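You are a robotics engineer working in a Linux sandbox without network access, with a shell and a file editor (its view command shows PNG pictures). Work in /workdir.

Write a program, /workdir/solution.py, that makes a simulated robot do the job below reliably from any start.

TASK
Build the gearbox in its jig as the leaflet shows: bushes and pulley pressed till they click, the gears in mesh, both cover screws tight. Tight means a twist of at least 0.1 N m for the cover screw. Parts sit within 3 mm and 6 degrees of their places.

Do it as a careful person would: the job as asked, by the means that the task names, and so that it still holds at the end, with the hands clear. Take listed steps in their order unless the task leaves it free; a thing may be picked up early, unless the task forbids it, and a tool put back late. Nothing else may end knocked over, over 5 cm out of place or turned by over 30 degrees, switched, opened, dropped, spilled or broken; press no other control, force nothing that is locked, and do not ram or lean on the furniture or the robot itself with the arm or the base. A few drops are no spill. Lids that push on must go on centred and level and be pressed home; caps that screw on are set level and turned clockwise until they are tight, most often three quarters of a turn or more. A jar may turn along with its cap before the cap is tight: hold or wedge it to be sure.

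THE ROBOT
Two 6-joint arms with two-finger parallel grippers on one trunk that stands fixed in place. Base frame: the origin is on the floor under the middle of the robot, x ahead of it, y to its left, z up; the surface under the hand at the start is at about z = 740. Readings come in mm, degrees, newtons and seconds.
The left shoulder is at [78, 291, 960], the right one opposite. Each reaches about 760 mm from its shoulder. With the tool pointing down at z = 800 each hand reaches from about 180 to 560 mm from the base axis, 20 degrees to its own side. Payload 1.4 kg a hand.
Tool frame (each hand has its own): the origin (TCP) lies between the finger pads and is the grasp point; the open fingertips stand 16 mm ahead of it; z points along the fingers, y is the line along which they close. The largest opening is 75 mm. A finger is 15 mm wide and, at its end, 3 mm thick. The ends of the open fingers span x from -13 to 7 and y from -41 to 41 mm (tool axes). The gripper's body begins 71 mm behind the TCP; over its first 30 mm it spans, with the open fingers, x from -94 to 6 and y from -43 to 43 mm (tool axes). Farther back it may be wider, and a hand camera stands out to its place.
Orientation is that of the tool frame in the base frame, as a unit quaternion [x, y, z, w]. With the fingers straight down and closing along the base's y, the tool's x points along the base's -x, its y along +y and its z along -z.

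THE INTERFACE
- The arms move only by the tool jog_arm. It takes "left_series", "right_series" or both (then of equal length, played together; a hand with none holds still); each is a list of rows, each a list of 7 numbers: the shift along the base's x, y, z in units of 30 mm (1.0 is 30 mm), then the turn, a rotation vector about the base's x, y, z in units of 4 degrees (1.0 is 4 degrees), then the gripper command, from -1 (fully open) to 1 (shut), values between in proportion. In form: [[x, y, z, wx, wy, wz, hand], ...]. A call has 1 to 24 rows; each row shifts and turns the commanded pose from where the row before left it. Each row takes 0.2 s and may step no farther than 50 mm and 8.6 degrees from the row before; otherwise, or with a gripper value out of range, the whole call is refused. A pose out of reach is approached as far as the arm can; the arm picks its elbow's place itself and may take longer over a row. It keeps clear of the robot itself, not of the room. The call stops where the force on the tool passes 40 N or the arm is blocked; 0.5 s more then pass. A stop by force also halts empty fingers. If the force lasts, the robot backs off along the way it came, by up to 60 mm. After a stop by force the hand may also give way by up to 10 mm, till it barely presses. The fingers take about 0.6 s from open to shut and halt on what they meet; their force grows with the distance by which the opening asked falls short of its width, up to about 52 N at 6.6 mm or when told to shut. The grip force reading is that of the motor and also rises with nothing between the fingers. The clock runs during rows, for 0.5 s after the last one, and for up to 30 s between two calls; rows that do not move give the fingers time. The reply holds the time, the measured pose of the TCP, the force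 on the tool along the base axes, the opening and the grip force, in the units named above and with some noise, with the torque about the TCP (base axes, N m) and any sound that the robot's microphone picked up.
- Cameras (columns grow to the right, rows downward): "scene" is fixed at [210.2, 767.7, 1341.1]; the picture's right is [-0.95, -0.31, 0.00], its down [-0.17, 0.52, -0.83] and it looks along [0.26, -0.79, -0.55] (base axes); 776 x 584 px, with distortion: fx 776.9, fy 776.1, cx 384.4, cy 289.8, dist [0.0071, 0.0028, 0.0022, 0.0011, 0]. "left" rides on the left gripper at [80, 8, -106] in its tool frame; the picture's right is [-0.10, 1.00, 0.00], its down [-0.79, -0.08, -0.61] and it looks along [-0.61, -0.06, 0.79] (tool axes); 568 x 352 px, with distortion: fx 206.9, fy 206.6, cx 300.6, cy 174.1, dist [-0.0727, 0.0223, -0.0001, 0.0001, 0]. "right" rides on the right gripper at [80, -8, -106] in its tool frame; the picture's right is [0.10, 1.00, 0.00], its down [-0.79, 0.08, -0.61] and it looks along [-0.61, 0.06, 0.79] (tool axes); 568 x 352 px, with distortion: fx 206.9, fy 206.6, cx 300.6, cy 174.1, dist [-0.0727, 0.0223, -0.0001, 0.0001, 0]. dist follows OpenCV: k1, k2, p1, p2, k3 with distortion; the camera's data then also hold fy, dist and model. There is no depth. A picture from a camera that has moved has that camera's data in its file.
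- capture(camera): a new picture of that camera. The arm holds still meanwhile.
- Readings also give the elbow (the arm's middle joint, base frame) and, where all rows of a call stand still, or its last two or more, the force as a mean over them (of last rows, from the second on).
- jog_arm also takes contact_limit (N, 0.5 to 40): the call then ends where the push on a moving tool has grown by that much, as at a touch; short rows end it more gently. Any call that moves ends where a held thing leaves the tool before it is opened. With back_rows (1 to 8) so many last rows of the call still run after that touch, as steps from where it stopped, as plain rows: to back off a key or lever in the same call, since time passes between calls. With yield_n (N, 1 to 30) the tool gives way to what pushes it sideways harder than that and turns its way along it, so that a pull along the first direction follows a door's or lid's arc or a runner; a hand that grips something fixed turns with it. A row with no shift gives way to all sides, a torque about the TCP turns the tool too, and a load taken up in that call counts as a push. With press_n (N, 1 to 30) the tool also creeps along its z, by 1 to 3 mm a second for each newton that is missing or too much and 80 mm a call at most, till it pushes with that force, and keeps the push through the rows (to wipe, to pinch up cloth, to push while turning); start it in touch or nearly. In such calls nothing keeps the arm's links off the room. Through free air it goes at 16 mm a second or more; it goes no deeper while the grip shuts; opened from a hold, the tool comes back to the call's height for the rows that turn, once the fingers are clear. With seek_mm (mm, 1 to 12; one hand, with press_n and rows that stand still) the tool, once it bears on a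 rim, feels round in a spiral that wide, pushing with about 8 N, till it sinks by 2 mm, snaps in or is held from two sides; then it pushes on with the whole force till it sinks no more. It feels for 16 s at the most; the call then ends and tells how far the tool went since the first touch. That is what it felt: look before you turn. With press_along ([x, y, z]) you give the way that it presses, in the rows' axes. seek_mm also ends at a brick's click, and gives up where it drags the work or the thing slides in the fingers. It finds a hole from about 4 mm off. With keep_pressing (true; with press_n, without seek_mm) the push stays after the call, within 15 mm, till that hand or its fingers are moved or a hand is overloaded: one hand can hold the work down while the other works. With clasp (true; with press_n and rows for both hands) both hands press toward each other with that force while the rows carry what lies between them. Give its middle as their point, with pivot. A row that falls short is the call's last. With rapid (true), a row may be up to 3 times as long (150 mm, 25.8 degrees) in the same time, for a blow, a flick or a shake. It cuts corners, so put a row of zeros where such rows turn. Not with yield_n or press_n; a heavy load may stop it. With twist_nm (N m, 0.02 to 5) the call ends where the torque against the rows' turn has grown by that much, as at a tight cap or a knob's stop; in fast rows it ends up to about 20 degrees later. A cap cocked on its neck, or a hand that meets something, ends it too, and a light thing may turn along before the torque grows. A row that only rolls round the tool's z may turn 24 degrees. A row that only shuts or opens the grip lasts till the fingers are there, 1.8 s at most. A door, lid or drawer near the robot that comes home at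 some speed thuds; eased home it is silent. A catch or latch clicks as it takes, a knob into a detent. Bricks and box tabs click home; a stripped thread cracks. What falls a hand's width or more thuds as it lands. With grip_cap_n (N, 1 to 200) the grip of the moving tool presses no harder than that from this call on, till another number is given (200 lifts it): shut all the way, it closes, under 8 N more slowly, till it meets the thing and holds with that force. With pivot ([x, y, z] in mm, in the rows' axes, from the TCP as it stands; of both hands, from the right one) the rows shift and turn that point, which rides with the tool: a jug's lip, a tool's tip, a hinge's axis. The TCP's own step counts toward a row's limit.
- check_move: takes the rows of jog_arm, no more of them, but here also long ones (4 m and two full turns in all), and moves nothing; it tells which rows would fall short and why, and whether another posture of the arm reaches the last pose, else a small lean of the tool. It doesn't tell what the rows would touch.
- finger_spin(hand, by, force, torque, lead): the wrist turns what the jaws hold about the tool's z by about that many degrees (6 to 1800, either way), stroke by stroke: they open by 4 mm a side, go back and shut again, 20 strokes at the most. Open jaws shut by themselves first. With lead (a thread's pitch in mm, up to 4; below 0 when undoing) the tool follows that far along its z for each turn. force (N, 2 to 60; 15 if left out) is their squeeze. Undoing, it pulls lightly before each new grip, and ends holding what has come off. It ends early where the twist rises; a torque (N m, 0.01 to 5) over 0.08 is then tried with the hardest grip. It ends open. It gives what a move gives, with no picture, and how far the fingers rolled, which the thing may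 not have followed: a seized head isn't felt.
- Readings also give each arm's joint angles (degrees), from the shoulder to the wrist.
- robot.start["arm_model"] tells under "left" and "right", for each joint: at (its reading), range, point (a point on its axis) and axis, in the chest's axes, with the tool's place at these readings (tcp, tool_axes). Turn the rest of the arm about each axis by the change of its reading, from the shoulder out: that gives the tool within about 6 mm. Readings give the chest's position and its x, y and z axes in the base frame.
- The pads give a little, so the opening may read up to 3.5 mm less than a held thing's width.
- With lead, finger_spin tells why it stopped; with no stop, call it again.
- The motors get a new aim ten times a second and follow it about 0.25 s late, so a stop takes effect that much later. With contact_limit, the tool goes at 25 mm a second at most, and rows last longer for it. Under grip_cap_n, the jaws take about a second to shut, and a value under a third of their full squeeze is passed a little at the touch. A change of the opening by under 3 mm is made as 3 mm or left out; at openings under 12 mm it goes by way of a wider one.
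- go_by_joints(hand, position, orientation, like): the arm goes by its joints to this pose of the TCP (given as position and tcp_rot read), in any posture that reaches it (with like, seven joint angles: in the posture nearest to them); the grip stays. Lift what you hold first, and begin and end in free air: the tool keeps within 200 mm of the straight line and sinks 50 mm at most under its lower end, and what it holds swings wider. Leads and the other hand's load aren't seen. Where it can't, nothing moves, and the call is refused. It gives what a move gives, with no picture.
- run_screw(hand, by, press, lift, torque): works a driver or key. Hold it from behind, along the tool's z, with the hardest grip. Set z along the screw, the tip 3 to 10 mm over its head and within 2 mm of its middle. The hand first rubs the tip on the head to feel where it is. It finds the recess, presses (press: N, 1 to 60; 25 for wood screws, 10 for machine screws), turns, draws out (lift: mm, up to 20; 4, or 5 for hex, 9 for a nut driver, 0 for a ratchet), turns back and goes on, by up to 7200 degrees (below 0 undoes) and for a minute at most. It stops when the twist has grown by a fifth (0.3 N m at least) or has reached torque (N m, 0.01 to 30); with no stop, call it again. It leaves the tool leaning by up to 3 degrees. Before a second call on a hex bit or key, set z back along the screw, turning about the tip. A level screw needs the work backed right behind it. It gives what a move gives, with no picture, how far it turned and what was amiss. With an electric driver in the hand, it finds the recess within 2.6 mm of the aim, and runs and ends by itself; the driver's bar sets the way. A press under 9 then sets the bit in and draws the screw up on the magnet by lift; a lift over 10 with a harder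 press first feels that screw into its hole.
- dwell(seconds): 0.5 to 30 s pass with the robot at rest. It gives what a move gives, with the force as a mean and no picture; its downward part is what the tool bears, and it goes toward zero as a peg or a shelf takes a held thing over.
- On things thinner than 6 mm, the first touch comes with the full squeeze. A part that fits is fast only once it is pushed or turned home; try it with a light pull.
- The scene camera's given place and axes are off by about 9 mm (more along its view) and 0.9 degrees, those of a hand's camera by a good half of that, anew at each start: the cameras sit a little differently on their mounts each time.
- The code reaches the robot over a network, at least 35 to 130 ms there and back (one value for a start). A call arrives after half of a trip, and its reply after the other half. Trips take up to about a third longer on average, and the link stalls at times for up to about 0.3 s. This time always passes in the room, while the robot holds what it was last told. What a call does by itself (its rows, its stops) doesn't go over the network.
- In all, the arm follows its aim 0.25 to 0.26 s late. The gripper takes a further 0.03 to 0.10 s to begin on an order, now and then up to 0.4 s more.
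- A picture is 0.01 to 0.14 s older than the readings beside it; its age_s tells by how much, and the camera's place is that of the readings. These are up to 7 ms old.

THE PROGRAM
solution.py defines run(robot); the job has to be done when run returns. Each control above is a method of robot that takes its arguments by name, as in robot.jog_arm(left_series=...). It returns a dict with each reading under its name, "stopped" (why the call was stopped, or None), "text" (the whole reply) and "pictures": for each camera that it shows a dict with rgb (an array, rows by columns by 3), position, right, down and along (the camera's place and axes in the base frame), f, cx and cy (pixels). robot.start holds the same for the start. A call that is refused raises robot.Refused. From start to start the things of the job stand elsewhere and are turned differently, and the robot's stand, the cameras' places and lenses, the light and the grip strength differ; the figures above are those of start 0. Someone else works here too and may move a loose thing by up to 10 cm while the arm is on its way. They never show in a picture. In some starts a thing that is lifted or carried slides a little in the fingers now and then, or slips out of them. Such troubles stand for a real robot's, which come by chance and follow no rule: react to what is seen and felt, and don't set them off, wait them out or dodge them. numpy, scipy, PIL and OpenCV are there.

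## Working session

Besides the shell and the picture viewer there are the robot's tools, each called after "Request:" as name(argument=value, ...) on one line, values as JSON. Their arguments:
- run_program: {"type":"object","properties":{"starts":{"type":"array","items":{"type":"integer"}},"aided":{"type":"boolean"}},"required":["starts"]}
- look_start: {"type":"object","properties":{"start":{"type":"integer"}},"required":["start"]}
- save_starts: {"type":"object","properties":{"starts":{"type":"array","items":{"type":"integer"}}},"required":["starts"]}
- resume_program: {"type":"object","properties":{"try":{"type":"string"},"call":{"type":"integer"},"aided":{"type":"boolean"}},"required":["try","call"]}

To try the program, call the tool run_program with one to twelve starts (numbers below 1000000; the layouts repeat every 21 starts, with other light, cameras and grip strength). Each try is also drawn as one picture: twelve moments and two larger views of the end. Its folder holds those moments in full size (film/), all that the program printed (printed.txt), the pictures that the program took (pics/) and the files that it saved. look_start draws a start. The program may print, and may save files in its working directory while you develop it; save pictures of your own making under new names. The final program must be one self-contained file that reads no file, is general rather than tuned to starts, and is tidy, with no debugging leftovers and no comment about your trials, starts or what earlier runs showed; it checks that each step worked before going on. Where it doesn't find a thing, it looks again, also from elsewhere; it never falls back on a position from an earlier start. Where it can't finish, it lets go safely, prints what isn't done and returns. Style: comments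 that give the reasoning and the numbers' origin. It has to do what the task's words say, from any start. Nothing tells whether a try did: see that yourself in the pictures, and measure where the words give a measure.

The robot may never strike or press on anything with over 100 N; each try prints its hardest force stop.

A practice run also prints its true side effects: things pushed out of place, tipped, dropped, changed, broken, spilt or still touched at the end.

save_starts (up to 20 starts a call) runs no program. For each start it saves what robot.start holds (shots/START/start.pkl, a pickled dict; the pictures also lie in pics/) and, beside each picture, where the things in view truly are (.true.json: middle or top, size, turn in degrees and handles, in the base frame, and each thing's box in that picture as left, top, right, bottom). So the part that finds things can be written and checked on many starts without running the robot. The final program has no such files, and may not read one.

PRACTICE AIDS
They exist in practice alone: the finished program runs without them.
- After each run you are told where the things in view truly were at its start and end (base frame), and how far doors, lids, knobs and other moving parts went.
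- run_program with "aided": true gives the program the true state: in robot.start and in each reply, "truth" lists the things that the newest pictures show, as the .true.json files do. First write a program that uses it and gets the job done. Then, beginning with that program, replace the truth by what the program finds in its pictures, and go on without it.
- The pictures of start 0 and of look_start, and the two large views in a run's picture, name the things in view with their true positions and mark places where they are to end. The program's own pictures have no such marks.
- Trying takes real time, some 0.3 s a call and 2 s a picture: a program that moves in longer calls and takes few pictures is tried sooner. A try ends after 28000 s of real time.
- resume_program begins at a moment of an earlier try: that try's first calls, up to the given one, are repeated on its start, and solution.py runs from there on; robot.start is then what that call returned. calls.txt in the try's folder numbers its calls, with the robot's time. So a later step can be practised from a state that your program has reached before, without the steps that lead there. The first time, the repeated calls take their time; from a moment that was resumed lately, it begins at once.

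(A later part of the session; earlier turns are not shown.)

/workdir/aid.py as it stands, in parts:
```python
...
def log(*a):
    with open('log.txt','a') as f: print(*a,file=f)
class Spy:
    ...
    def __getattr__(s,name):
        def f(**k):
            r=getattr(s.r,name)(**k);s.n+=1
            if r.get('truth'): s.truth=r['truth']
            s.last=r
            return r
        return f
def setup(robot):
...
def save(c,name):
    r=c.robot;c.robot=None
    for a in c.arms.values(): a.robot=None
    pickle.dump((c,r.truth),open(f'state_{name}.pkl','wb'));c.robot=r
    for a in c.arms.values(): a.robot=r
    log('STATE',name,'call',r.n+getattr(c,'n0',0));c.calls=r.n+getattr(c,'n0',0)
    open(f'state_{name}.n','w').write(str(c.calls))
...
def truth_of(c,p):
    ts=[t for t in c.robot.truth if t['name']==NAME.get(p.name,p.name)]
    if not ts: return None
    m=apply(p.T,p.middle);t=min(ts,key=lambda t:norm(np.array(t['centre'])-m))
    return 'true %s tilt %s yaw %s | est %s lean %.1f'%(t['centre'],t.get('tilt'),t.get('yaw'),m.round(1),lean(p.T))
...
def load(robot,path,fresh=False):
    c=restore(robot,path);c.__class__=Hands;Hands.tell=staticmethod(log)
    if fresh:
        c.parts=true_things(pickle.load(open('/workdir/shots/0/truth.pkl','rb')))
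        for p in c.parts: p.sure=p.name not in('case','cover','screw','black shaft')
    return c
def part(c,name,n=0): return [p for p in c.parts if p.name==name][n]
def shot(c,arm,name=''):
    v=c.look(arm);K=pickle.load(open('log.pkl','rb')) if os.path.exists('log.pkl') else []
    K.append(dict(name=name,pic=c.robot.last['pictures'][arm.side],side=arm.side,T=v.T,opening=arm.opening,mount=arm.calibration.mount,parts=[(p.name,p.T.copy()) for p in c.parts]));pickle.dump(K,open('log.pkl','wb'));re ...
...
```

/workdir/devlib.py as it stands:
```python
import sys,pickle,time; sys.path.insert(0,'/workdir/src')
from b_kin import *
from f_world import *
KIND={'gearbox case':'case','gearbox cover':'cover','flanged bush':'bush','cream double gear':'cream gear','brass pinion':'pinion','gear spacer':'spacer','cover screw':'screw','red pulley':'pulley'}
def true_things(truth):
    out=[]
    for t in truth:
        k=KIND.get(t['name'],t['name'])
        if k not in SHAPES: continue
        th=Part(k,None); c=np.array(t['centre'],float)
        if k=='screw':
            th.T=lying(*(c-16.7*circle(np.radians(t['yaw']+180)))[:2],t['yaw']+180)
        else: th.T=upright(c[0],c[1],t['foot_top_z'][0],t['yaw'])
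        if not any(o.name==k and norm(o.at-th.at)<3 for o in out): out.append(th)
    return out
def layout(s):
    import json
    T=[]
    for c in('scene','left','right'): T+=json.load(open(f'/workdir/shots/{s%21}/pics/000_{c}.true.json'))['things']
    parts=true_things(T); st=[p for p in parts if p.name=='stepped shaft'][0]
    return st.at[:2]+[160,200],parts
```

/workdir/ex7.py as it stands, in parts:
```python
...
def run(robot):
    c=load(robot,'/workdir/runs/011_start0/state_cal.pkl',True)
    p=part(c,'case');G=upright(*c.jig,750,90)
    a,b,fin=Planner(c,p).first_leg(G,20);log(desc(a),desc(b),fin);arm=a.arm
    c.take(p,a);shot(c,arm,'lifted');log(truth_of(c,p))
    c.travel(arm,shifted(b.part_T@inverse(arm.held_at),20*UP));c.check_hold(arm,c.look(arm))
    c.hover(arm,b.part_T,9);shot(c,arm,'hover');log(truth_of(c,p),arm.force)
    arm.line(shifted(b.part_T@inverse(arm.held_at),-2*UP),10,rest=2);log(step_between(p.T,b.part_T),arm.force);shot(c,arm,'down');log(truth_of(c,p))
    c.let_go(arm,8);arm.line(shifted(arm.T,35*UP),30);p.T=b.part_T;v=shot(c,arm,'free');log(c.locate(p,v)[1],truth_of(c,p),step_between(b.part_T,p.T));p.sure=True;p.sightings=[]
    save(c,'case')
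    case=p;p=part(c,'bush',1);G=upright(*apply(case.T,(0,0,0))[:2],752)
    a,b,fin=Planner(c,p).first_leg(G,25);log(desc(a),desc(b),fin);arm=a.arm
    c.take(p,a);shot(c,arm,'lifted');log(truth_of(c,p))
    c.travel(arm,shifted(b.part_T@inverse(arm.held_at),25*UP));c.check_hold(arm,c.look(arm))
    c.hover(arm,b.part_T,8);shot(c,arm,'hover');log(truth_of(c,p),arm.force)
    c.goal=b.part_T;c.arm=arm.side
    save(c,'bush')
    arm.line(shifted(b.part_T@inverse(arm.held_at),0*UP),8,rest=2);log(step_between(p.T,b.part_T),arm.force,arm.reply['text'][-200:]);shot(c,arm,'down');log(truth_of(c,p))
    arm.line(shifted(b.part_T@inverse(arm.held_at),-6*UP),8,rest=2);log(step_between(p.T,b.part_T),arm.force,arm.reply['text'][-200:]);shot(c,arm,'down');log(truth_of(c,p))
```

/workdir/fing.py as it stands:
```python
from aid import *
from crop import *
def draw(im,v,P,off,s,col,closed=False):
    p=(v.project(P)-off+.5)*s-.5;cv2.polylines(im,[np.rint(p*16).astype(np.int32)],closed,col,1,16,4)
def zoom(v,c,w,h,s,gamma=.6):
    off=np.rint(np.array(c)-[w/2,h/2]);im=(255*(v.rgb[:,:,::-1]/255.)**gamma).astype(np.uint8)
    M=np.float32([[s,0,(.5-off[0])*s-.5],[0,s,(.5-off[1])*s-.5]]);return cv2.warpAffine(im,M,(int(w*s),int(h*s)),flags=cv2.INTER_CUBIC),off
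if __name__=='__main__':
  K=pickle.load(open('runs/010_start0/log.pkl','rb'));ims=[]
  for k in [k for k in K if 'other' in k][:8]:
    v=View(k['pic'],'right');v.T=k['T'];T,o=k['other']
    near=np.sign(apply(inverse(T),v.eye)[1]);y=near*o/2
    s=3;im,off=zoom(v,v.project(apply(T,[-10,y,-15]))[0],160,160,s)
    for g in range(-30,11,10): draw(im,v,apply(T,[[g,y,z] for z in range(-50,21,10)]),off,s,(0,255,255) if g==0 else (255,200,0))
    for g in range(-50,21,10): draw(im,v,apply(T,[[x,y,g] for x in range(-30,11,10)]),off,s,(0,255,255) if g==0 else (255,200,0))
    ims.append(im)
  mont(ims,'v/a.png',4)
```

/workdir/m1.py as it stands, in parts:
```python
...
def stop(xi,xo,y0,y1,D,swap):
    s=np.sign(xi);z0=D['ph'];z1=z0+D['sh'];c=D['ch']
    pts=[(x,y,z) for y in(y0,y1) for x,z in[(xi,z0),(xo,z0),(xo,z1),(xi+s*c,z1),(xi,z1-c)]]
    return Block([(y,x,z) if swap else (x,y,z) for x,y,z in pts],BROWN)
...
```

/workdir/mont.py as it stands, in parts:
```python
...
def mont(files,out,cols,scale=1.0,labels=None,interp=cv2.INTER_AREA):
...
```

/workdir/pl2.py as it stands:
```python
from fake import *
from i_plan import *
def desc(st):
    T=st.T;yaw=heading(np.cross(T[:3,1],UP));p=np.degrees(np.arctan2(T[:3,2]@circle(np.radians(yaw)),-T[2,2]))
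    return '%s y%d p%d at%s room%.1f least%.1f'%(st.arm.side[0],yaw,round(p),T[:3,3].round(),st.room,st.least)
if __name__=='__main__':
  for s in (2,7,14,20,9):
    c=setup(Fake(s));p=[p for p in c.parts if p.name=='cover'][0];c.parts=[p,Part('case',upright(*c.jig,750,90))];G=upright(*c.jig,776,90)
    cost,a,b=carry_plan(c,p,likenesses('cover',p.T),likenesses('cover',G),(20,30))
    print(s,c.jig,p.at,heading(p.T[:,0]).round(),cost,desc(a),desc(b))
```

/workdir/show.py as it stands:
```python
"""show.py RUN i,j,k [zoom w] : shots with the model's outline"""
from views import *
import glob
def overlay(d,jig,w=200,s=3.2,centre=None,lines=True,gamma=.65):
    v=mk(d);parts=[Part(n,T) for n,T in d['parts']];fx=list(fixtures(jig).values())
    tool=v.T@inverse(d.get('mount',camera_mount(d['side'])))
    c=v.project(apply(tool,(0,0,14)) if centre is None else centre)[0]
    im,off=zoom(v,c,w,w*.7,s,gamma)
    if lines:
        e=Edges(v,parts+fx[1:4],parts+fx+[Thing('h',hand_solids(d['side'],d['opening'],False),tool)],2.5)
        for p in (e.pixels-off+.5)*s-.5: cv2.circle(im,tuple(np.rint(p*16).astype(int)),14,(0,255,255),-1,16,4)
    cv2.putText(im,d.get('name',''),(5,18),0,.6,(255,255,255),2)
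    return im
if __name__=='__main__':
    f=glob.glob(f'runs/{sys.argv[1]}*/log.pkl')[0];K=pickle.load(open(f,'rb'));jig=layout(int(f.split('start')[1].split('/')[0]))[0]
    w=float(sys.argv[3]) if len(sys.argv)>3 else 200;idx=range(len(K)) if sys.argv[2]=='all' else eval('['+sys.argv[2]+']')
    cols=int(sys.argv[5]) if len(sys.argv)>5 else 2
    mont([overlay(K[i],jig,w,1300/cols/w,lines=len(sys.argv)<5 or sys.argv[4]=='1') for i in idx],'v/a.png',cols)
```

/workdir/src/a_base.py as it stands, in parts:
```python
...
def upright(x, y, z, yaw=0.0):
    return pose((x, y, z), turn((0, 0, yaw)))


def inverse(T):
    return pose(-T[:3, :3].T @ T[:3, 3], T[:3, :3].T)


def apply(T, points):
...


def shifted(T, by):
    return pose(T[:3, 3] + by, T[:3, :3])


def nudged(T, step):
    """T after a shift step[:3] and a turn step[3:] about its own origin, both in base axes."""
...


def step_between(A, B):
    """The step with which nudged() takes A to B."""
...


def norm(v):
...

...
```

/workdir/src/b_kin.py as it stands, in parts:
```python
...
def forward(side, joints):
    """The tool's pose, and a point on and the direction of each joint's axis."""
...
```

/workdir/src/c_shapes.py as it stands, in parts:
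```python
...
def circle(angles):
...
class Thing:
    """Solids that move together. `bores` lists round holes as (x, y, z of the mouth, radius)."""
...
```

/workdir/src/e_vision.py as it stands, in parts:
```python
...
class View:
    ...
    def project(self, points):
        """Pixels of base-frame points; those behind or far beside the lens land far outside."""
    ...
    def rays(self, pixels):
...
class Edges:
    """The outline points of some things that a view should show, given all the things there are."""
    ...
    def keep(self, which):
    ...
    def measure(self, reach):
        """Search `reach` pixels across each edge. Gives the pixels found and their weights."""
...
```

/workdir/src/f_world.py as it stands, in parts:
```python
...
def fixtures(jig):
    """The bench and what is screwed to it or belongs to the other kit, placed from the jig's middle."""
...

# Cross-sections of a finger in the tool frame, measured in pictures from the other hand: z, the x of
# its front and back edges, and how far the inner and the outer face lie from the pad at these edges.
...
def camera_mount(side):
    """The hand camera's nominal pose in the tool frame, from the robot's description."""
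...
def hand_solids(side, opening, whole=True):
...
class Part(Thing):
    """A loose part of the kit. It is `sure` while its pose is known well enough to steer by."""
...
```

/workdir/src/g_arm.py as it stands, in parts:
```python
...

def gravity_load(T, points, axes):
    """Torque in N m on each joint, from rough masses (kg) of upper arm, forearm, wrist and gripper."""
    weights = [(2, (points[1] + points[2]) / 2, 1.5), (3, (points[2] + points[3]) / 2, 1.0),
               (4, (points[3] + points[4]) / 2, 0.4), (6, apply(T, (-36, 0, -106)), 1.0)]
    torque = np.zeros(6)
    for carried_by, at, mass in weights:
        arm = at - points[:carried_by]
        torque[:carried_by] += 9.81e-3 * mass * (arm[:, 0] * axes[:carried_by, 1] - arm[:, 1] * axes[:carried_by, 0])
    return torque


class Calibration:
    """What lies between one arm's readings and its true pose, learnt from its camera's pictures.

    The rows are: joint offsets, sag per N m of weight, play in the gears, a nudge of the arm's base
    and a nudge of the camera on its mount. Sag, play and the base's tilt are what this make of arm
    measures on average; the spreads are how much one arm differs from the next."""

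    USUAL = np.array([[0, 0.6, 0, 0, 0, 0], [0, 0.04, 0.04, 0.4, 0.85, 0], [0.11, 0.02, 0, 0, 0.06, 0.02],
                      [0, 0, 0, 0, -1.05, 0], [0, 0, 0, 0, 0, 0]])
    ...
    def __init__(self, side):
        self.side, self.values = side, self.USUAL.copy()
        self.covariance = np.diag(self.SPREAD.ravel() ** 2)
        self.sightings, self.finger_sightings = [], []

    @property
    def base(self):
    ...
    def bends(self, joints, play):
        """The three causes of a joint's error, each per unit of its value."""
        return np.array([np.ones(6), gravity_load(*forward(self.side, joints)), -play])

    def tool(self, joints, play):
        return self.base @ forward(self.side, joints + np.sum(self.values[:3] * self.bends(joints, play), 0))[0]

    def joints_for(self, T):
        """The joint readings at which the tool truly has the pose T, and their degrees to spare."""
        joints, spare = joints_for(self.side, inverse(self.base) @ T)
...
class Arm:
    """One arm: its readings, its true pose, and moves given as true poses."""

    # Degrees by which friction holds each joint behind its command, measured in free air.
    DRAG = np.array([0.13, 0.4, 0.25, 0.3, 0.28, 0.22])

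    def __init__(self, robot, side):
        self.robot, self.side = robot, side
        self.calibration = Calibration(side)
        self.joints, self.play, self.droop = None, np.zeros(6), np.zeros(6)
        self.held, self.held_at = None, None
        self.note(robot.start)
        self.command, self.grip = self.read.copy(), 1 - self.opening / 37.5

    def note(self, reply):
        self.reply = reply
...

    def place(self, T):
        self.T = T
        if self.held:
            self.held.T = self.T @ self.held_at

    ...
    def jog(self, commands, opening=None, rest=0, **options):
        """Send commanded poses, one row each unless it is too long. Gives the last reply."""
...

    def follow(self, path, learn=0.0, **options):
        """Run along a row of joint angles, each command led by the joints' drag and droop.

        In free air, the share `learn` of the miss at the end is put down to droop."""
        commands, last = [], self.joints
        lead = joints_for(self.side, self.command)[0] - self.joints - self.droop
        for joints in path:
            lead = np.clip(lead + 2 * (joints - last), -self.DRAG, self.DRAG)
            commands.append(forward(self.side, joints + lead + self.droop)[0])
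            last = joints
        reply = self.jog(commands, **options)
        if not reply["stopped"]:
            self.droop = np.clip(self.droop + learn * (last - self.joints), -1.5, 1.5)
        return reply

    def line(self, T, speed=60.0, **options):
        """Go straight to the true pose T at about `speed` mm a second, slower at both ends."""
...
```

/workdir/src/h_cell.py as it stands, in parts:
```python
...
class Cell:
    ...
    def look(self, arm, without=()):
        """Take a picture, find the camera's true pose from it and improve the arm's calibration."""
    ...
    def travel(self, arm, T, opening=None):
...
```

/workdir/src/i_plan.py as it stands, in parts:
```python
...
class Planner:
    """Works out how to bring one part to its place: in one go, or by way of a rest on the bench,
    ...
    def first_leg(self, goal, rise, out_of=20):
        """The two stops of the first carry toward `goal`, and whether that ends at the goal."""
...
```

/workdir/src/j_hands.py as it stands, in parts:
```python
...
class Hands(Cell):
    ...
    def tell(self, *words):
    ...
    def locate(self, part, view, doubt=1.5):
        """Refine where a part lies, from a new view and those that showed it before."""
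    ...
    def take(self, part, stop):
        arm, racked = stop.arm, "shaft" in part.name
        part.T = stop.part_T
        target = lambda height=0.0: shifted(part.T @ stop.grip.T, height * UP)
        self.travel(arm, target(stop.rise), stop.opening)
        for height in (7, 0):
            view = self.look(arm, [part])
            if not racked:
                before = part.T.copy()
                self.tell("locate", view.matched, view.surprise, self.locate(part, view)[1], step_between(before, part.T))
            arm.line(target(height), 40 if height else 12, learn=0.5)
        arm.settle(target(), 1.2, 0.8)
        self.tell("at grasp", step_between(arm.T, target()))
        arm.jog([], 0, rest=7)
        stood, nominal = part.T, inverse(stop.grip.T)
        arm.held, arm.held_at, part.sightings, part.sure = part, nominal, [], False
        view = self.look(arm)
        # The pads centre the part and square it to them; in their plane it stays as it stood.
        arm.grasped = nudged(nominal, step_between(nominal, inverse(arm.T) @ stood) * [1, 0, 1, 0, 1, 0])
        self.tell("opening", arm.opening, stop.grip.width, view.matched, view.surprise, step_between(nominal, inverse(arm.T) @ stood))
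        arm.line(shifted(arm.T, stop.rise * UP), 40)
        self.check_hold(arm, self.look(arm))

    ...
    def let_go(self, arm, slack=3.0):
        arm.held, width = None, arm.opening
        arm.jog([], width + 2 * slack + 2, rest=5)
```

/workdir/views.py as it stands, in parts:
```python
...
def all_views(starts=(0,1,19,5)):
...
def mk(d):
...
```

View /workdir/v/a.png

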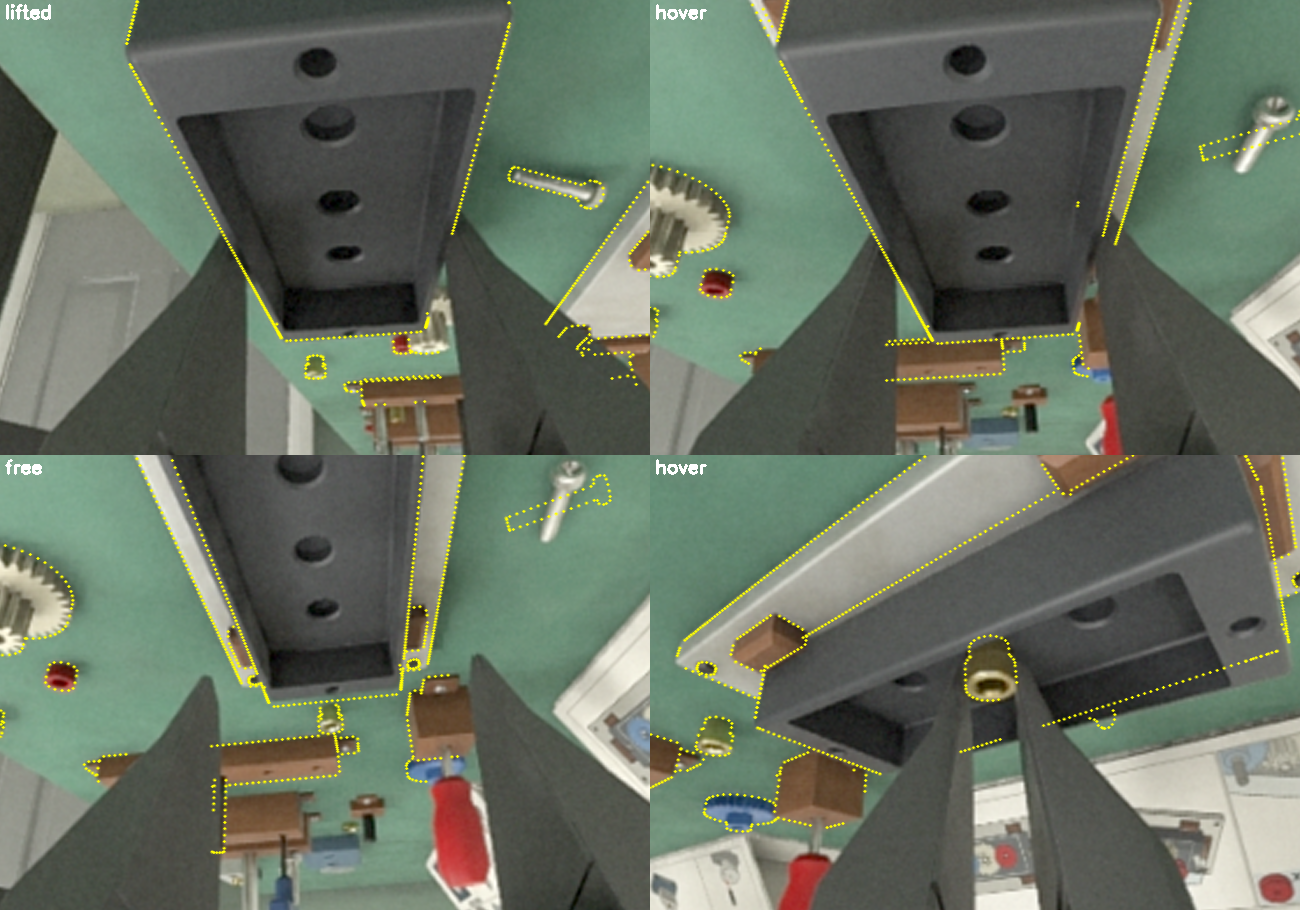

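```bash
cd /workdir && python3 - <<'E'
s=open('src/g_arm.py').read()
a=s.index('def gravity_load');b=s.index('class Calibration')
s=s[:a]+'''def weight_torque(points, axes, weights):
    """Torque in N m on each joint from weights, each given as (joints that carry it, where, kg)."""
    torque = np.zeros(6)
    for carried_by, at, mass in weights:
        arm = at - points[:carried_by]
        torque[:carried_by] += 9.81e-3 * mass * (arm[:, 0] * axes[:carried_by, 1] - arm[:, 1] * axes[:carried_by, 0])
    return torque


'''+s[b:]
s=s.replace('''        """The three causes of a joint's error, each per unit of its value."""
        return np.array([np.ones(6), gravity_load(*forward(self.side, joints)), -play])
''','''        """The three causes of a joint's error, each per unit of its value."""
        T, points, axes = forward(self.side, joints)
        # Rough masses of upper arm, forearm, wrist and gripper, and what the gripper carries.
        weights = [(2, (points[1] + points[2]) / 2, 1.5), (3, (points[2] + points[3]) / 2, 1.0),
                   (4, (points[3] + points[4]) / 2, 0.4), (6, apply(T, (-36, 0, -106)), 1.0),
                   (6, apply(T, self.load[0]), self.load[1])]
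        return np.array([np.ones(6), weight_torque(points, axes, weights), -play])
''')
s=s.replace('''        self.sightings, self.finger_sightings = [], []
''','''        self.sightings, self.finger_sightings = [], []
        self.load = np.zeros(3), 0.0                # its middle in the tool frame, and its mass
''')
s=s.replace('''    DRAG = np.array([0.13, 0.4, 0.25, 0.3, 0.28, 0.22])
''','''    DRAG = np.array([0.13, 0.4, 0.25, 0.3, 0.28, 0.22])
    # N m for each degree that a joint is held off its command, measured by pressing on the bench.
    STIFFNESS = np.radians([80.0, 80, 80, 10, 10, 10])
''')
s=s.replace('''        commands, last = [], self.joints
        lead = joints_for(self.side, self.command)[0] - self.joints - self.droop
        for joints in path:
            lead = np.clip(lead + 2 * (joints - last), -self.DRAG, self.DRAG)
            commands.append(forward(self.side, joints + lead + self.droop)[0])
            last = joints
''','''        commands, last = [], self.joints
        lead = joints_for(self.side, self.command)[0] - self.joints - self.bias(self.joints)
        for joints in path:
            lead = np.clip(lead + 2 * (joints - last), -self.DRAG, self.DRAG)
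            commands.append(forward(self.side, joints + lead + self.bias(joints))[0])
            last = joints
''')
s=s.replace("(last - self.joints), -1.5, 1.5)","(last - self.joints), -3, 3)")
s=s.replace('''    def follow(self, path''','''    def bias(self, joints):
        """How far the command has to lie from the joints for them to stay where they are."""
        T, points, axes = forward(self.side, joints)
        middle, mass = self.calibration.load
        return self.droop - weight_torque(points, axes, [(6, apply(T, middle), mass)]) / self.STIFFNESS

    def follow(self, path''')
s=s.replace('''    def place(self, T):''','''    def carry(self, part, held_at=None):
        self.held, self.held_at = part, held_at
        self.calibration.load = (apply(held_at, part.middle), MASSES.get(part.name, 0.0)) if part else (np.zeros(3), 0.0)

    def place(self, T):''')
open('src/g_arm.py','w').write(s)
s=open('src/f_world.py').read()
s=s.replace('''# Cross-sections of a finger''','''# Masses in kg from volume and material; the other parts are too light to matter.
MASSES = {"case": 0.14, "cover": 0.11, "pinion": 0.03, "black shaft": 0.025, "stepped shaft": 0.02, "short shaft": 0.02}

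# Cross-sections of a finger''')
open('src/f_world.py','w').write(s)
s=open('src/j_hands.py').read()
s=s.replace('''        arm.held, arm.held_at, part.sightings, part.sure = part, nominal, [], False
''','''        arm.held, arm.held_at, part.sightings, part.sure = part, nominal, [], False
''')
s=s.replace('''        arm.line(shifted(arm.T, stop.rise * UP), 40)
''','''        arm.carry(part, arm.grasped)
        up = shifted(arm.T, stop.rise * UP)
        arm.line(up, 30, learn=0.5)
        self.tell("lifted", step_between(arm.T, up), arm.droop)
''')
s=s.replace('''        arm.held, width = None, arm.opening
        arm.jog([], width + 2 * slack + 2, rest=5)''','''        arm.carry(None)
        arm.jog([], arm.opening + 2 * slack + 2, rest=5)''')
open('src/j_hands.py','w').write(s)
s=open('aid.py').read()
s=s.replace("    if fresh:","    for a in c.arms.values():\n        if not hasattr(a.calibration,'load'): a.carry(None)\n    if fresh:")
open('aid.py','w').write(s)
s=open('ex7.py').read()
s=s.replace("log(truth_of(c,p),arm.force)","log(truth_of(c,p),arm.force,arm.droop)").replace("arm.reply['text'][-200:]","sounds(arm.reply)")
open('ex7.py','w').write(s)
open('aid.py','a').write('''
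def sounds(r): return [l for l in r['text'].split('\\n') if not l.startswith(('left_','right_','left ','right ','chest','time'))],r['stopped']
''')
E
python3 -c "import ex7"
```

```text
(no output)
```

Request:
resume_program(try="011_start0", call=25, aided=true)

```text
start 0: the program ran to its end; ended at 111 s after 48 calls; force stops 0; side effects: gearbox bush b is still touched; picture: runs/015_start0/film.png
truly, at the start (base frame, mm): gearbox case middle [391.0, 157.0, 753.0], turned -94.0 degrees; stepped shaft middle [380.0, -160.0, 774.0], turned -90.0 degrees; short shaft middle [415.0, -160.0, 767.0], turned -90.0 degrees; black shaft middle [450.0, -160.0, 777.0], turned -90.0 degrees; brass pinion middle [394.0, -211.0, 753.0], turned 7.0 degrees; cream double gear middle [415.0, 25.0, 753.0], turned 174.0 degrees; gear spacer middle [403.0, -34.0, 744.0], turned 98.0 degrees; blue gear middle [612.0, -216.0, 748.0], turned -130.0 degrees; gearbox cover middle [556.0, 287.0, 751.0], turned 40.0 degrees; flanged bush middle [338.0, -68.0, 747.0], turned -143.0 degrees; flanged bush middle [347.0, 279.0, 747.0], turned 52.0 degrees; flanged bush middle [534.0, -105.0, 747.0], turned -109.0 degrees; cover screw middle [457.0, 132.0, 744.0], turned 156.0 degrees; cover screw middle [626.0, 36.0, 744.0], turned -154.0 degrees; red pulley middle [584.0, 177.0, 747.0], turned 82.0 degrees; long socket screw middle [384.0, -272.0, 806.0], turned -90.0 degrees
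truly, at the end (base frame, mm): gearbox case middle [389.0, 158.0, 753.0], turned -93.0 degrees; stepped shaft middle [380.0, -160.0, 774.0], turned -90.0 degrees; short shaft middle [415.0, -160.0, 767.0], turned -90.0 degrees; black shaft middle [450.0, -160.0, 777.0], turned -90.0 degrees; brass pinion middle [394.0, -211.0, 753.0], turned 7.0 degrees; cream double gear middle [415.0, 25.0, 753.0], turned 174.0 degrees; gear spacer middle [403.0, -34.0, 744.0], turned 98.0 degrees; blue gear middle [612.0, -216.0, 748.0], turned -130.0 degrees; gearbox cover middle [556.0, 287.0, 751.0], turned 40.0 degrees; flanged bush middle [338.0, -68.0, 747.0], turned -143.0 degrees; flanged bush middle [540.0, 40.0, 757.0], turned 30.0 degrees; flanged bush middle [534.0, -105.0, 747.0], turned -109.0 degrees; cover screw middle [457.0, 132.0, 744.0], turned 156.0 degrees; cover screw middle [626.0, 36.0, 744.0], turned -154.0 degrees; red pulley middle [584.0, 177.0, 747.0], turned 82.0 degrees; red cross screwdriver middle [599.0, -110.0, 797.0], turned -90.0 degrees
```

```bash
cd /workdir; cat runs/015*/log.txt
```

```text
l y-94 p25 at[391. 160. 767.] room16.2 least0.7 l y-90 p25 at[540.  43. 777.] room16.2 least1.0 True
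locate 369 [-0.63  0.53  0.41 -0.1   0.08  0.09] 0.5701219512195121 [ 0.2  -0.61 -0.    0.   -0.    0.41]
locate 333 [-0.67 -0.32  0.2  -0.1   0.01  0.05] 0.5553977272727273 [ 0.11  0.14 -0.    0.   -0.    0.06]
at grasp [ 0.6   0.59 -0.04  0.04 -0.02 -0.04]
opening 58.6 59.0 311 [-0.41 -0.16  0.21 -0.03 -0.02  0.  ] [ 0.42  0.8  -0.05  0.08  0.25  0.28]
lifted [-2.74  1.22 -2.98  0.16  0.74  0.06] [ 0.15 -0.28  0.12 -0.05  0.01  0.01]
in hand case 0.15 [ 0.14 -0.16 -0.02  0.03  0.2  -0.05] cam 377 [ 0.3   0.16 -0.01 -0.02 -0.04  0.11]
true [389.0, 158.0, 753.0] tilt 0 yaw -93.0 | est [393.8 155.5 775.9] lean 0.7
in hand case 0.19 [ 0.29  0.14  0.64 -0.06 -0.26 -0.14] cam 246 [ 0.01  0.7   0.66  0.03 -0.07  0.06]
in hand case 0.23 [-0.31 -0.3  -0.31  0.02 -0.33 -0.09] cam 299 [-0.37  0.6   0.07 -0.    0.02 -0.  ]
hover [ 1.73  0.52  2.35  0.24 -0.13  0.08]
true [389.0, 158.0, 753.0] tilt 0 yaw -93.0 | est [538.3  39.7 770.1] lean 0.2 [ 2.1 -0.6 -0.5] [0.03 0.29 0.04 0.54 0.19 0.06]
[-1.51  0.43 -2.24  0.17  0.43  0.03] [-3.66  1.34  0.35]
true [389.0, 158.0, 753.0] tilt 0 yaw -93.0 | est [541.5  39.8 765.9] lean 0.5
0.028925619834710745 true [389.0, 158.0, 753.0] tilt 0 yaw -93.0 | est [540.2  40.1 763. ] lean 0.0 [ 0.17  0.1   0.   -0.   -0.   -0.38]
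STATE case call 49
l y-7 p25 at[344. 279. 764.] room12.5 least0.5 l y-30 p25 at[537.  42. 776.] room6.5 least0.3 True
locate 250 [ 0.37  0.51 -0.3   0.1   0.08  0.23] 0.9393939393939394 [ 1.16  0.25  0.   -0.    0.    0.  ]
locate 237 [ 0.09  0.16  0.01 -0.01 -0.03  0.09] 0.9197080291970803 [-0.02  0.11 -0.   -0.    0.   -0.  ]
at grasp [ 0.27 -0.04  0.25 -0.03 -0.09 -0.05]
opening 13.6 14.4 219 [-0.25 -0.05  0.   -0.03  0.03 -0.02] [-0.51  0.21  0.25  0.   -0.24  0.07]
lifted [-0.91  0.04 -0.05  0.13  0.31  0.05] [-0.16  0.   -0.2   0.13  0.22  0.13]
in hand bush 0.95 [-0.23  0.01  0.12 -0.01 -0.09  0.  ] cam 244 [-0.3  -0.14 -0.04 -0.01  0.05  0.02]
true [348.0, 279.0, 767.0] tilt 0 yaw 52.0 | est [349.  278.9 766.9] lean 0.4
in hand bush 0.89 [-0.05  0.01  0.04 -0.   -0.01  0.  ] cam 536 [ 0.54 -0.34 -0.01 -0.02 -0.11  0.  ]
in hand bush 0.79 [-0.05 -0.02  0.04  0.   -0.01 -0.  ] cam 553 [ 0.05 -0.85  0.18 -0.02 -0.04 -0.05]
hover [-0.17  0.02 -1.61 -0.01 -0.27 -0.16]
true [540.0, 40.0, 769.0] tilt 0 yaw 30.0 | est [540.3  39.4 768.7] lean 0.2 [-4.9  1.9 -0.4] [-0.16  0.01 -0.47  0.15  0.18  0.1 ]
STATE bush call 69
[ 0.25  0.62 -0.69 -0.1  -0.01  0.12] [-0.9   0.52  0.3 ] ([], None)
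true [540.0, 40.0, 760.0] tilt 0 yaw 30.0 | est [540.1  39.5 760. ] lean 0.0
[-0.06  0.39  2.89  0.08  0.18  0.15] [-1.89  1.12  1.39] ([], None)
true [540.0, 40.0, 757.0] tilt 0 yaw 30.0 | est [540.5  39.4 756.4] lean 0.3
```

```bash
cd /workdir && python3 show.py 015 0,1 400 0; sed -n 24,42p runs/015_start0/calls.txt | cut -c1-220; ls runs/015_start0
```

```text
24 49.4 s capture
25 54.4 s jog_arm
26 59.1 s jog_arm
27 59.2 s capture
28 61.1 s jog_arm
29 61.1 s capture
30 62.6 s jog_arm
31 64.8 s jog_arm
32 64.8 s capture
33 66.8 s jog_arm
34 66.8 s capture
35 67.2 s capture
36 69.9 s jog_arm
37 69.9 s capture
38 72.0 s jog_arm
39 72.0 s capture
40 73.5 s jog_arm
41 75.0 s jog_arm
42 76.0 s jog_arm
calls.txt
film
film.png
log.pkl
log.txt
pics
printed.txt
solution.py
state_bush.n
state_bush.pkl
state_case.n
state_case.pkl
```

View /workdir/v/a.png

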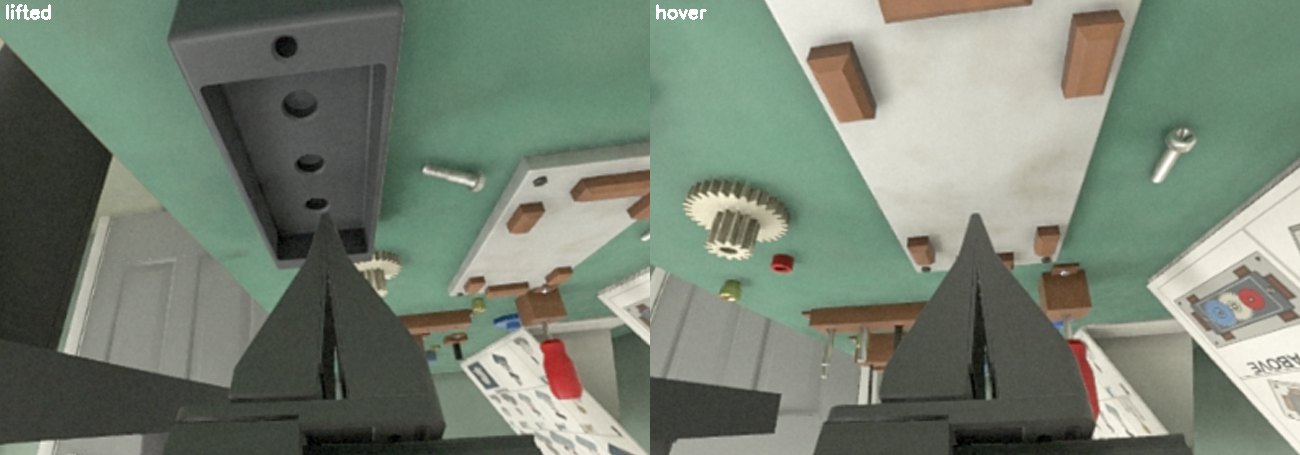

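```bash
cd /workdir && python3 - <<'E'
s=open('aid.py').read()
s=s.replace("            s.last=r\n","            s.last=r\n            if name!='capture' and any(sounds(r)): log('  !!',name,s.n,*sounds(r))\n")
open('aid.py','w').write(s)
s=open('ex7.py').read()
s=s.replace("    c.take(p,a);shot(c,arm,'lifted');log(truth_of(c,p))\n    c.travel(arm,shifted(b.part_T@inverse(arm.held_at),20*UP))","""    c.take(p,a);shot(c,arm,'lifted');log(truth_of(c,p),arm.opening)
    if arm.opening<50:
        arm.carry(None);p.T=a.part_T;arm.jog([],75,rest=5);c.locate(p,c.look(arm),4);a,b,fin=Planner(c,p).first_leg(G,20);c.take(p,a);log(truth_of(c,p),arm.opening)
    c.travel(arm,shifted(b.part_T@inverse(arm.held_at),20*UP))""")
open('ex7.py','w').write(s)
E
python3 -c "import ex7"
```

```text
(no output)
```

Request:
resume_program(try="011_start0", call=25, aided=true)

```text
start 0: the program ran to its end; ended at 112 s after 50 calls; force stops 0; side effects: gearbox bush b is still touched; picture: runs/016_start0/film.png
truly, at the start (base frame, mm): gearbox case middle [391.0, 157.0, 753.0], turned -94.0 degrees; stepped shaft middle [380.0, -160.0, 774.0], turned -90.0 degrees; short shaft middle [415.0, -160.0, 767.0], turned -90.0 degrees; black shaft middle [450.0, -160.0, 777.0], turned -90.0 degrees; brass pinion middle [394.0, -211.0, 753.0], turned 7.0 degrees; cream double gear middle [415.0, 25.0, 753.0], turned 174.0 degrees; gear spacer middle [403.0, -34.0, 744.0], turned 98.0 degrees; blue gear middle [612.0, -216.0, 748.0], turned -130.0 degrees; gearbox cover middle [556.0, 287.0, 751.0], turned 40.0 degrees; flanged bush middle [338.0, -68.0, 747.0], turned -143.0 degrees; flanged bush middle [347.0, 279.0, 747.0], turned 52.0 degrees; flanged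 bush middle [534.0, -105.0, 747.0], turned -109.0 degrees; cover screw middle [457.0, 132.0, 744.0], turned 156.0 degrees; cover screw middle [626.0, 36.0, 744.0], turned -154.0 degrees; red pulley middle [584.0, 177.0, 747.0], turned 82.0 degrees; long socket screw middle [384.0, -272.0, 806.0], turned -90.0 degrees
truly, at the end (base frame, mm): gearbox case middle [540.0, 40.0, 763.0], turned -90.0 degrees; stepped shaft middle [380.0, -160.0, 774.0], turned -90.0 degrees; short shaft middle [415.0, -160.0, 767.0], turned -90.0 degrees; black shaft middle [450.0, -160.0, 777.0], turned -90.0 degrees; brass pinion middle [394.0, -211.0, 753.0], turned 7.0 degrees; cream double gear middle [415.0, 25.0, 753.0], turned 174.0 degrees; gear spacer middle [403.0, -34.0, 744.0], turned 98.0 degrees; blue gear middle [612.0, -216.0, 748.0], turned -130.0 degrees; gearbox cover middle [556.0, 287.0, 751.0], turned 40.0 degrees; flanged bush middle [338.0, -68.0, 747.0], turned -143.0 degrees; flanged bush middle [540.0, 43.0, 765.0], turned 31.0 degrees; flanged bush middle [534.0, -105.0, 747.0], turned -109.0 degrees; cover screw middle [457.0, 133.0, 744.0], turned 89.0 degrees; cover screw middle [626.0, 36.0, 744.0], turned -154.0 degrees; red pulley middle [584.0, 177.0, 747.0], turned 82.0 degrees; red cross screwdriver middle [599.0, -110.0, 797.0], turned -90.0 degrees
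```

```bash
cd /workdir; cat runs/016*/log.txt
```

```text
l y-94 p25 at[391. 160. 767.] room16.2 least0.7 l y-90 p25 at[540.  43. 777.] room16.2 least1.0 True
locate 369 [-0.66  0.39  0.42 -0.11  0.01  0.06] 0.5323529411764706 [ 0.33 -0.74 -0.    0.   -0.    0.41]
locate 335 [-0.46  0.18  0.23  0.02 -0.03  0.06] 0.5104895104895105 [ 0.15  0.22 -0.    0.   -0.    0.01]
at grasp [ 0.56  0.04  0.03 -0.04 -0.14 -0.01]
opening 58.6 59.0 304 [-0.32  0.03  0.01 -0.02 -0.    0.03] [ 0.09  0.47 -0.2   0.01  0.   -0.07]
lifted [ 2.6  -0.88  3.15 -0.27 -0.57  0.01] [ 0.05 -0.46 -0.1   0.09 -0.12  0.  ]
in hand case 0.79 [-0.11  0.04  1.57  0.14 -0.05  0.05] cam 336 [-0.07  0.   -0.33  0.01  0.07  0.09]
true [388.0, 158.0, 769.0] tilt 1 yaw -94.0 | est [388.3 156.7 768.1] lean 0.7 58.6
in hand case 0.73 [-0.13  0.37  1.17 -0.05 -0.21 -0.04] cam 221 [-0.54  0.1  -0.12 -0.01 -0.01 -0.  ]
in hand case 0.66 [-0.12  0.3   1.14  0.11 -0.28 -0.1 ] cam 278 [-0.35  0.37 -0.04  0.03 -0.04  0.08]
hover [-0.33 -0.24  2.28  0.12  0.24 -0.1 ]
true [540.0, 41.0, 770.0] tilt 1 yaw -90.0 | est [540.   40.5 769.3] lean 0.3 [ 3.4 -1.7 -2.1] [-0.02 -0.53 -0.1  -0.05 -0.24 -0.02]
[-0.8  -0.28  0.45  0.12  0.3  -0.02] [-1.79  0.35 -1.55]
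true [540.0, 40.0, 764.0] tilt 1 yaw -90.0 | est [540.4  40.  762.5] lean 0.3
0.7971698113207547 true [540.0, 40.0, 763.0] tilt 0 yaw -90.0 | est [540.2  42.3 763. ] lean 0.0 [ 0.24  2.33 -0.    0.   -0.   -0.21]
STATE case call 49
l y-7 p25 at[344. 279. 764.] room12.5 least0.5 l y-30 p25 at[537.  44. 776.] room6.5 least0.3 True
locate 353 [-0.55  0.04 -0.26 -0.04  0.02  0.05] 0.9393939393939394 [ 0.74  0.62 -0.   -0.   -0.    0.  ]
locate 328 [-0.48  0.07 -0.07 -0.03  0.01 -0.01] 0.8978102189781022 [-0.09 -0.14 -0.    0.   -0.   -0.  ]
at grasp [ 1.55 -0.36  0.87 -0.03 -0.32 -0.19]
opening 13.6 14.4 343 [-0.13  0.27  0.01 -0.02 -0.01  0.08] [-1.9  -0.9   0.02  0.15 -0.32  0.11]
lifted [-1.74  0.6  -0.66  0.1   0.38  0.02] [-0.07 -0.11 -0.15  0.31  0.04 -0.02]
in hand bush 0.95 [-0.25  0.18  0.11 -0.02 -0.03  0.01] cam 372 [-0.39  0.24 -0.07  0.06  0.01  0.  ]
true [349.0, 280.0, 767.0] tilt 2 yaw 53.0 | est [349.5 280.2 767.6] lean 0.4
in hand bush 0.77 [-0.03  0.16  0.11 -0.03  0.01  0.01] cam 612 [ 0.73 -0.31  0.33 -0.   -0.17  0.01]
in hand bush 0.87 [-0.07  0.06 -0.06 -0.01 -0.03  0.01] cam 645 [ 0.52  0.2   0.35  0.06 -0.09 -0.04]
hover [ 0.42 -0.32  0.46 -0.06 -0.11 -0.03]
true [540.0, 42.0, 767.0] tilt 1 yaw 31.0 | est [540.1  42.  767. ] lean 0.1 [ 1.6 -0.8  0.3] [ 0.02 -0.44  0.2  -0.08  0.07 -0.  ]
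STATE bush call 71
[ 0.08 -0.31 -4.66  0.06  0.04 -0.2 ] [ 0.74 -0.7   2.93] ([], None)
true [540.0, 43.0, 765.0] tilt 1 yaw 31.0 | est [540.3  42.3 764.5] lean 0.2
[ 0.15  0.32 -4.21  0.12  0.25  0.06] [-1.36  0.9   4.18] ([], None)
true [540.0, 43.0, 765.0] tilt 1 yaw 31.0 | est [540.4  42.2 764.4] lean 0.4
```

```bash
cd /workdir && cat > t.py <<'E'
from views import *
import f_world
K=[d for d in pickle.load(open('runs/016_start0/log.pkl','rb'))]
d=K[3];v=mk(d);T=upright(540,40,750,90);s=10
ims=[]
for loc in ((-72,0,26),(0,29,26)):
    im,off=zoom(v,v.project(apply(T,loc))[0],65,45,s,.6)
    draw(im,v,apply(T,[[-72,-29.5,26],[72,-29.5,26],[72,29.5,26],[-72,29.5,26]]),off,s,(0,255,255),True)
    p=Part('case',T);fx=list(fixtures((540,40)).values());e=Edges(v,[p],[p]+fx,2.5);f,w=e.measure(4)
    for q in (e.pixels-off+.5)*s-.5: cv2.circle(im,tuple(np.rint(q).astype(int)),2,(0,0,255),-1)
    for q in ((f-off+.5)*s-.5)[w>0]: cv2.circle(im,tuple(np.rint(q).astype(int)),2,(255,0,0),-1)
    ims.append(im)
mont(ims,'v/a.png',2)
E
python3 t.py
```

```text
(no output)
```

View /workdir/v/a.png

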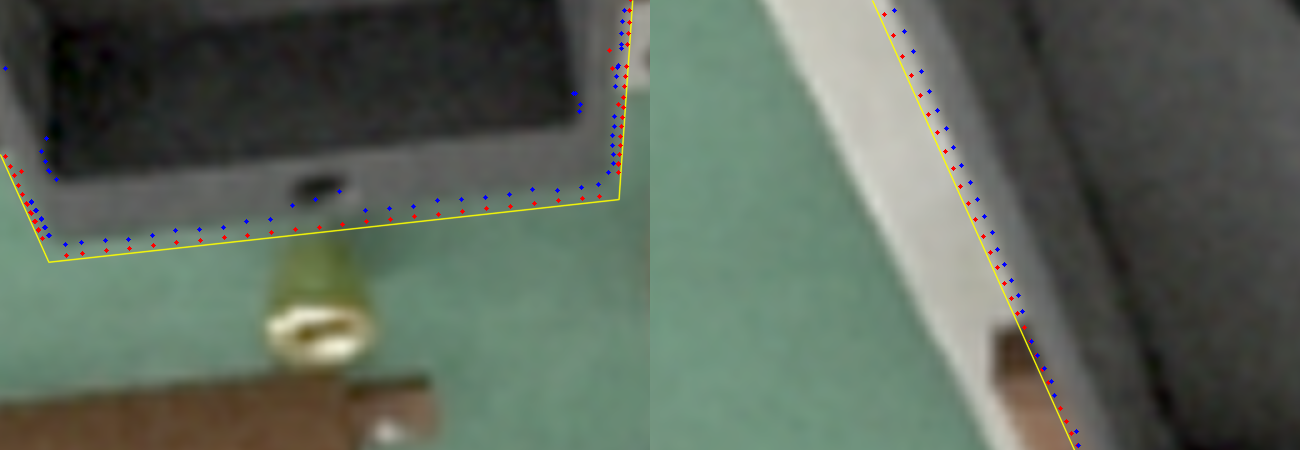

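```bash
cd /workdir && cat > fitbox.py <<'E'
from views import *
from scipy.optimize import least_squares
name=sys.argv[1];sets={}
V=[d for d in all_views()]
for d in V: d['key']=d['s'];d['P']=[p for p in d['parts'] if p.name==name][0]
P0=[d for d in V if d['s']==0][0]
for d in pickle.load(open('runs/013_start0/log.pkl','rb')): V.append(dict(d,key=0,parts=P0['parts'],P=P0['P'],jig=P0['jig']))
if name=='case':
  for d in pickle.load(open('runs/016_start0/log.pkl','rb'))[3:]:
    ps=[Part(n,T) for n,T in d['parts']];p=[p for p in ps if p.name=='case'][0];p.T=upright(540,40,750,90);V.append(dict(d,key='jig',parts=ps,P=p,jig=(540,40)))
R=[];keys=[];T0={}
for d in V:
    v=mk(d);p=d['P']
    if norm(v.eye-p.at)>260: continue
    sc=d['parts']+list(fixtures(d['jig']).values())+[Thing('h',hand_solids(d['side'],d['opening'],False),v.T@inverse(camera_mount(d['side'])))]
    e=Edges(v,[p],sc,3)
    if len(e)<10: continue
    e.keep(e.points[:,2]>p.at[2]+4);f,w=e.measure(3);k=w>.3
    if not k.any(): continue
    if d['key'] not in keys: keys.append(d['key']);T0[d['key']]=p.T
    r=v.rays(f[k]);dist=norm(e.points[k]-v.eye)
    R.append((keys.index(d['key']),v.eye+r[:,None]*(dist[:,None]+np.linspace(-8,8,33))[...,None],dist/207))
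H=26 if name=='case' else 23
def res(x):
    L,W,Hh,b=x[:4];out=[]
    for k,pts,mm in R:
        T=nudged(T0[keys[k]],np.r_[x[4+3*k:6+3*k],0,0,0,x[6+3*k]]);l=apply(inverse(T),pts)
        q=np.stack([abs(l[...,0])-L,abs(l[...,1])-W,l[...,2]-Hh],-1)+b
        out.append((norm(np.maximum(q,0))+np.minimum(q.max(-1),0)-b).min(1)/mm)
    return np.r_[np.concatenate(out),x[4:]*2]
for fix in(0,1):
    f=(lambda x:res(x)) if not fix else (lambda x:np.r_[res(x),100*(x[:3]-[72,29.5,H])])
    o=least_squares(f,np.r_[72,29.5,H,2,np.zeros(3*len(keys))],loss='cauchy',f_scale=.5);print(o.x,o.cost,len(o.fun),np.median(abs(o.fun)))
E
python3 fitbox.py case; python3 fitbox.py cover
```

```text
[71.64 28.81 24.68 -1.5  -0.22 -0.04  0.07 -0.45 -0.08 -0.11 -0.2   0.01  0.01 -0.41  0.18  0.37  0.24  0.32 -0.62] 609.3151330377264 5721 0.382177170663379
[71.7  28.95 24.42 -2.29 -0.12 -0.15  0.21 -0.7  -0.29 -0.05  0.02  0.09 -0.09 -0.63  0.06  0.4   0.35  0.24 -0.45] 623.8554486172334 5724 0.40887197966658984
[71.13 28.78 22.34 -2.55  0.13 -0.15 -0.17 -0.15  0.6   0.73  0.59 -0.09  0.21  0.66  0.64  0.24] 64.42126074017494 1330 0.21348483603223814
[72.   29.5  23.    2.98  0.49  0.1  -0.03 -0.11  1.12  1.02  0.67  0.16  0.1   0.86  0.39  0.32] 92.35194690207045 1333 0.27884166722622866
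```

```bash
cd /workdir && python3 - <<'E'
s=open('fitbox.py').read()
s=s[:s.index('def res')]+'''def res(x):
    L,W,Hh,b,px=x[:5];out=[];b=abs(b)
    for k,pts,mm in R:
        T=nudged(T0[keys[k]],np.r_[x[5+3*k:7+3*k],0,0,0,x[7+3*k]]);l=apply(inverse(T),pts)
        q=np.stack([abs(l[...,0])-L,abs(l[...,1])-W,l[...,2]-Hh],-1)+b
        out.append((norm(np.maximum(q,0))+np.minimum(q.max(-1),0)-b).min(1)/mm+px)
    return np.r_[np.concatenate(out),x[5:]*2]
for wts in([0,0,0,0,0],[1,1,1,0,0],[1,1,1,0,1],[0,0,0,0,1]):
    x0=np.r_[72,29.5,H,2.5,0,np.zeros(3*len(keys))]
    o=least_squares(lambda x:np.r_[res(x),np.repeat(30*np.array(wts)*(x-x0)[:5],100)],x0,loss='cauchy',f_scale=.5);print(o.x,o.cost,len(o.fun),np.median(abs(res(o.x))))
'''
open('fitbox.py','w').write(s)
E
python3 fitbox.py case; python3 fitbox.py cover
```

```text
[72.13 29.39 25.29  0.    0.77 -0.26  0.07 -0.   -0.52 -0.13 -0.04 -0.18 -0.1   0.03 -0.09 -0.14  0.15  0.05  0.19 -0.46] 587.4569713613353 6221 0.4234805648860067
[72.   29.5  26.   -0.    1.08 -0.34  0.22  0.07 -0.61 -0.09 -0.16 -0.3  -0.23 -0.01 -0.15 -0.35  0.32 -0.65  0.52 -0.39] 635.6329449170394 6221 0.48086453410939045
[72.   29.5  26.    3.39  0.   -0.4  -0.13  0.26 -0.78 -0.16 -0.1  -0.09 -0.1  -0.05 -0.96  0.06  0.42 -0.17  0.23 -0.44] 779.9213804400383 6221 0.49263054602273176
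[71.61 28.86 24.72  0.    0.   -0.24 -0.07  0.12 -0.63 -0.06 -0.15 -0.21 -0.    0.04  0.04  0.15  0.02  0.09  0.4  -0.43] 636.0825843515652 6221 0.41063782056531417
[71.41 29.13 22.53  0.    0.31  0.19  0.   -0.15 -0.1   0.49  0.8   0.69 -0.09  0.06  0.64  0.62  0.3 ] 65.61436485909398 1830 0.2142708784382696
[72.   29.5  23.    1.84  0.54  0.47  0.15 -0.11  0.04  0.66  0.91  1.04 -0.19  0.04  0.79  0.54  0.15] 84.10498121013015 1830 0.28375039833860277
[72.   29.5  23.    2.98  0.    0.49  0.11 -0.03 -0.11  1.13  1.02  0.68  0.16  0.1   0.86  0.39  0.32] 92.36615658623403 1830 0.2805550752190583
[71.17 28.73 22.49  0.    0.    0.05  0.02 -0.05 -0.29  0.45  0.83  0.52 -0.11  0.16  0.66  0.62  0.35] 67.5445396804019 1830 0.2160298786105718
```

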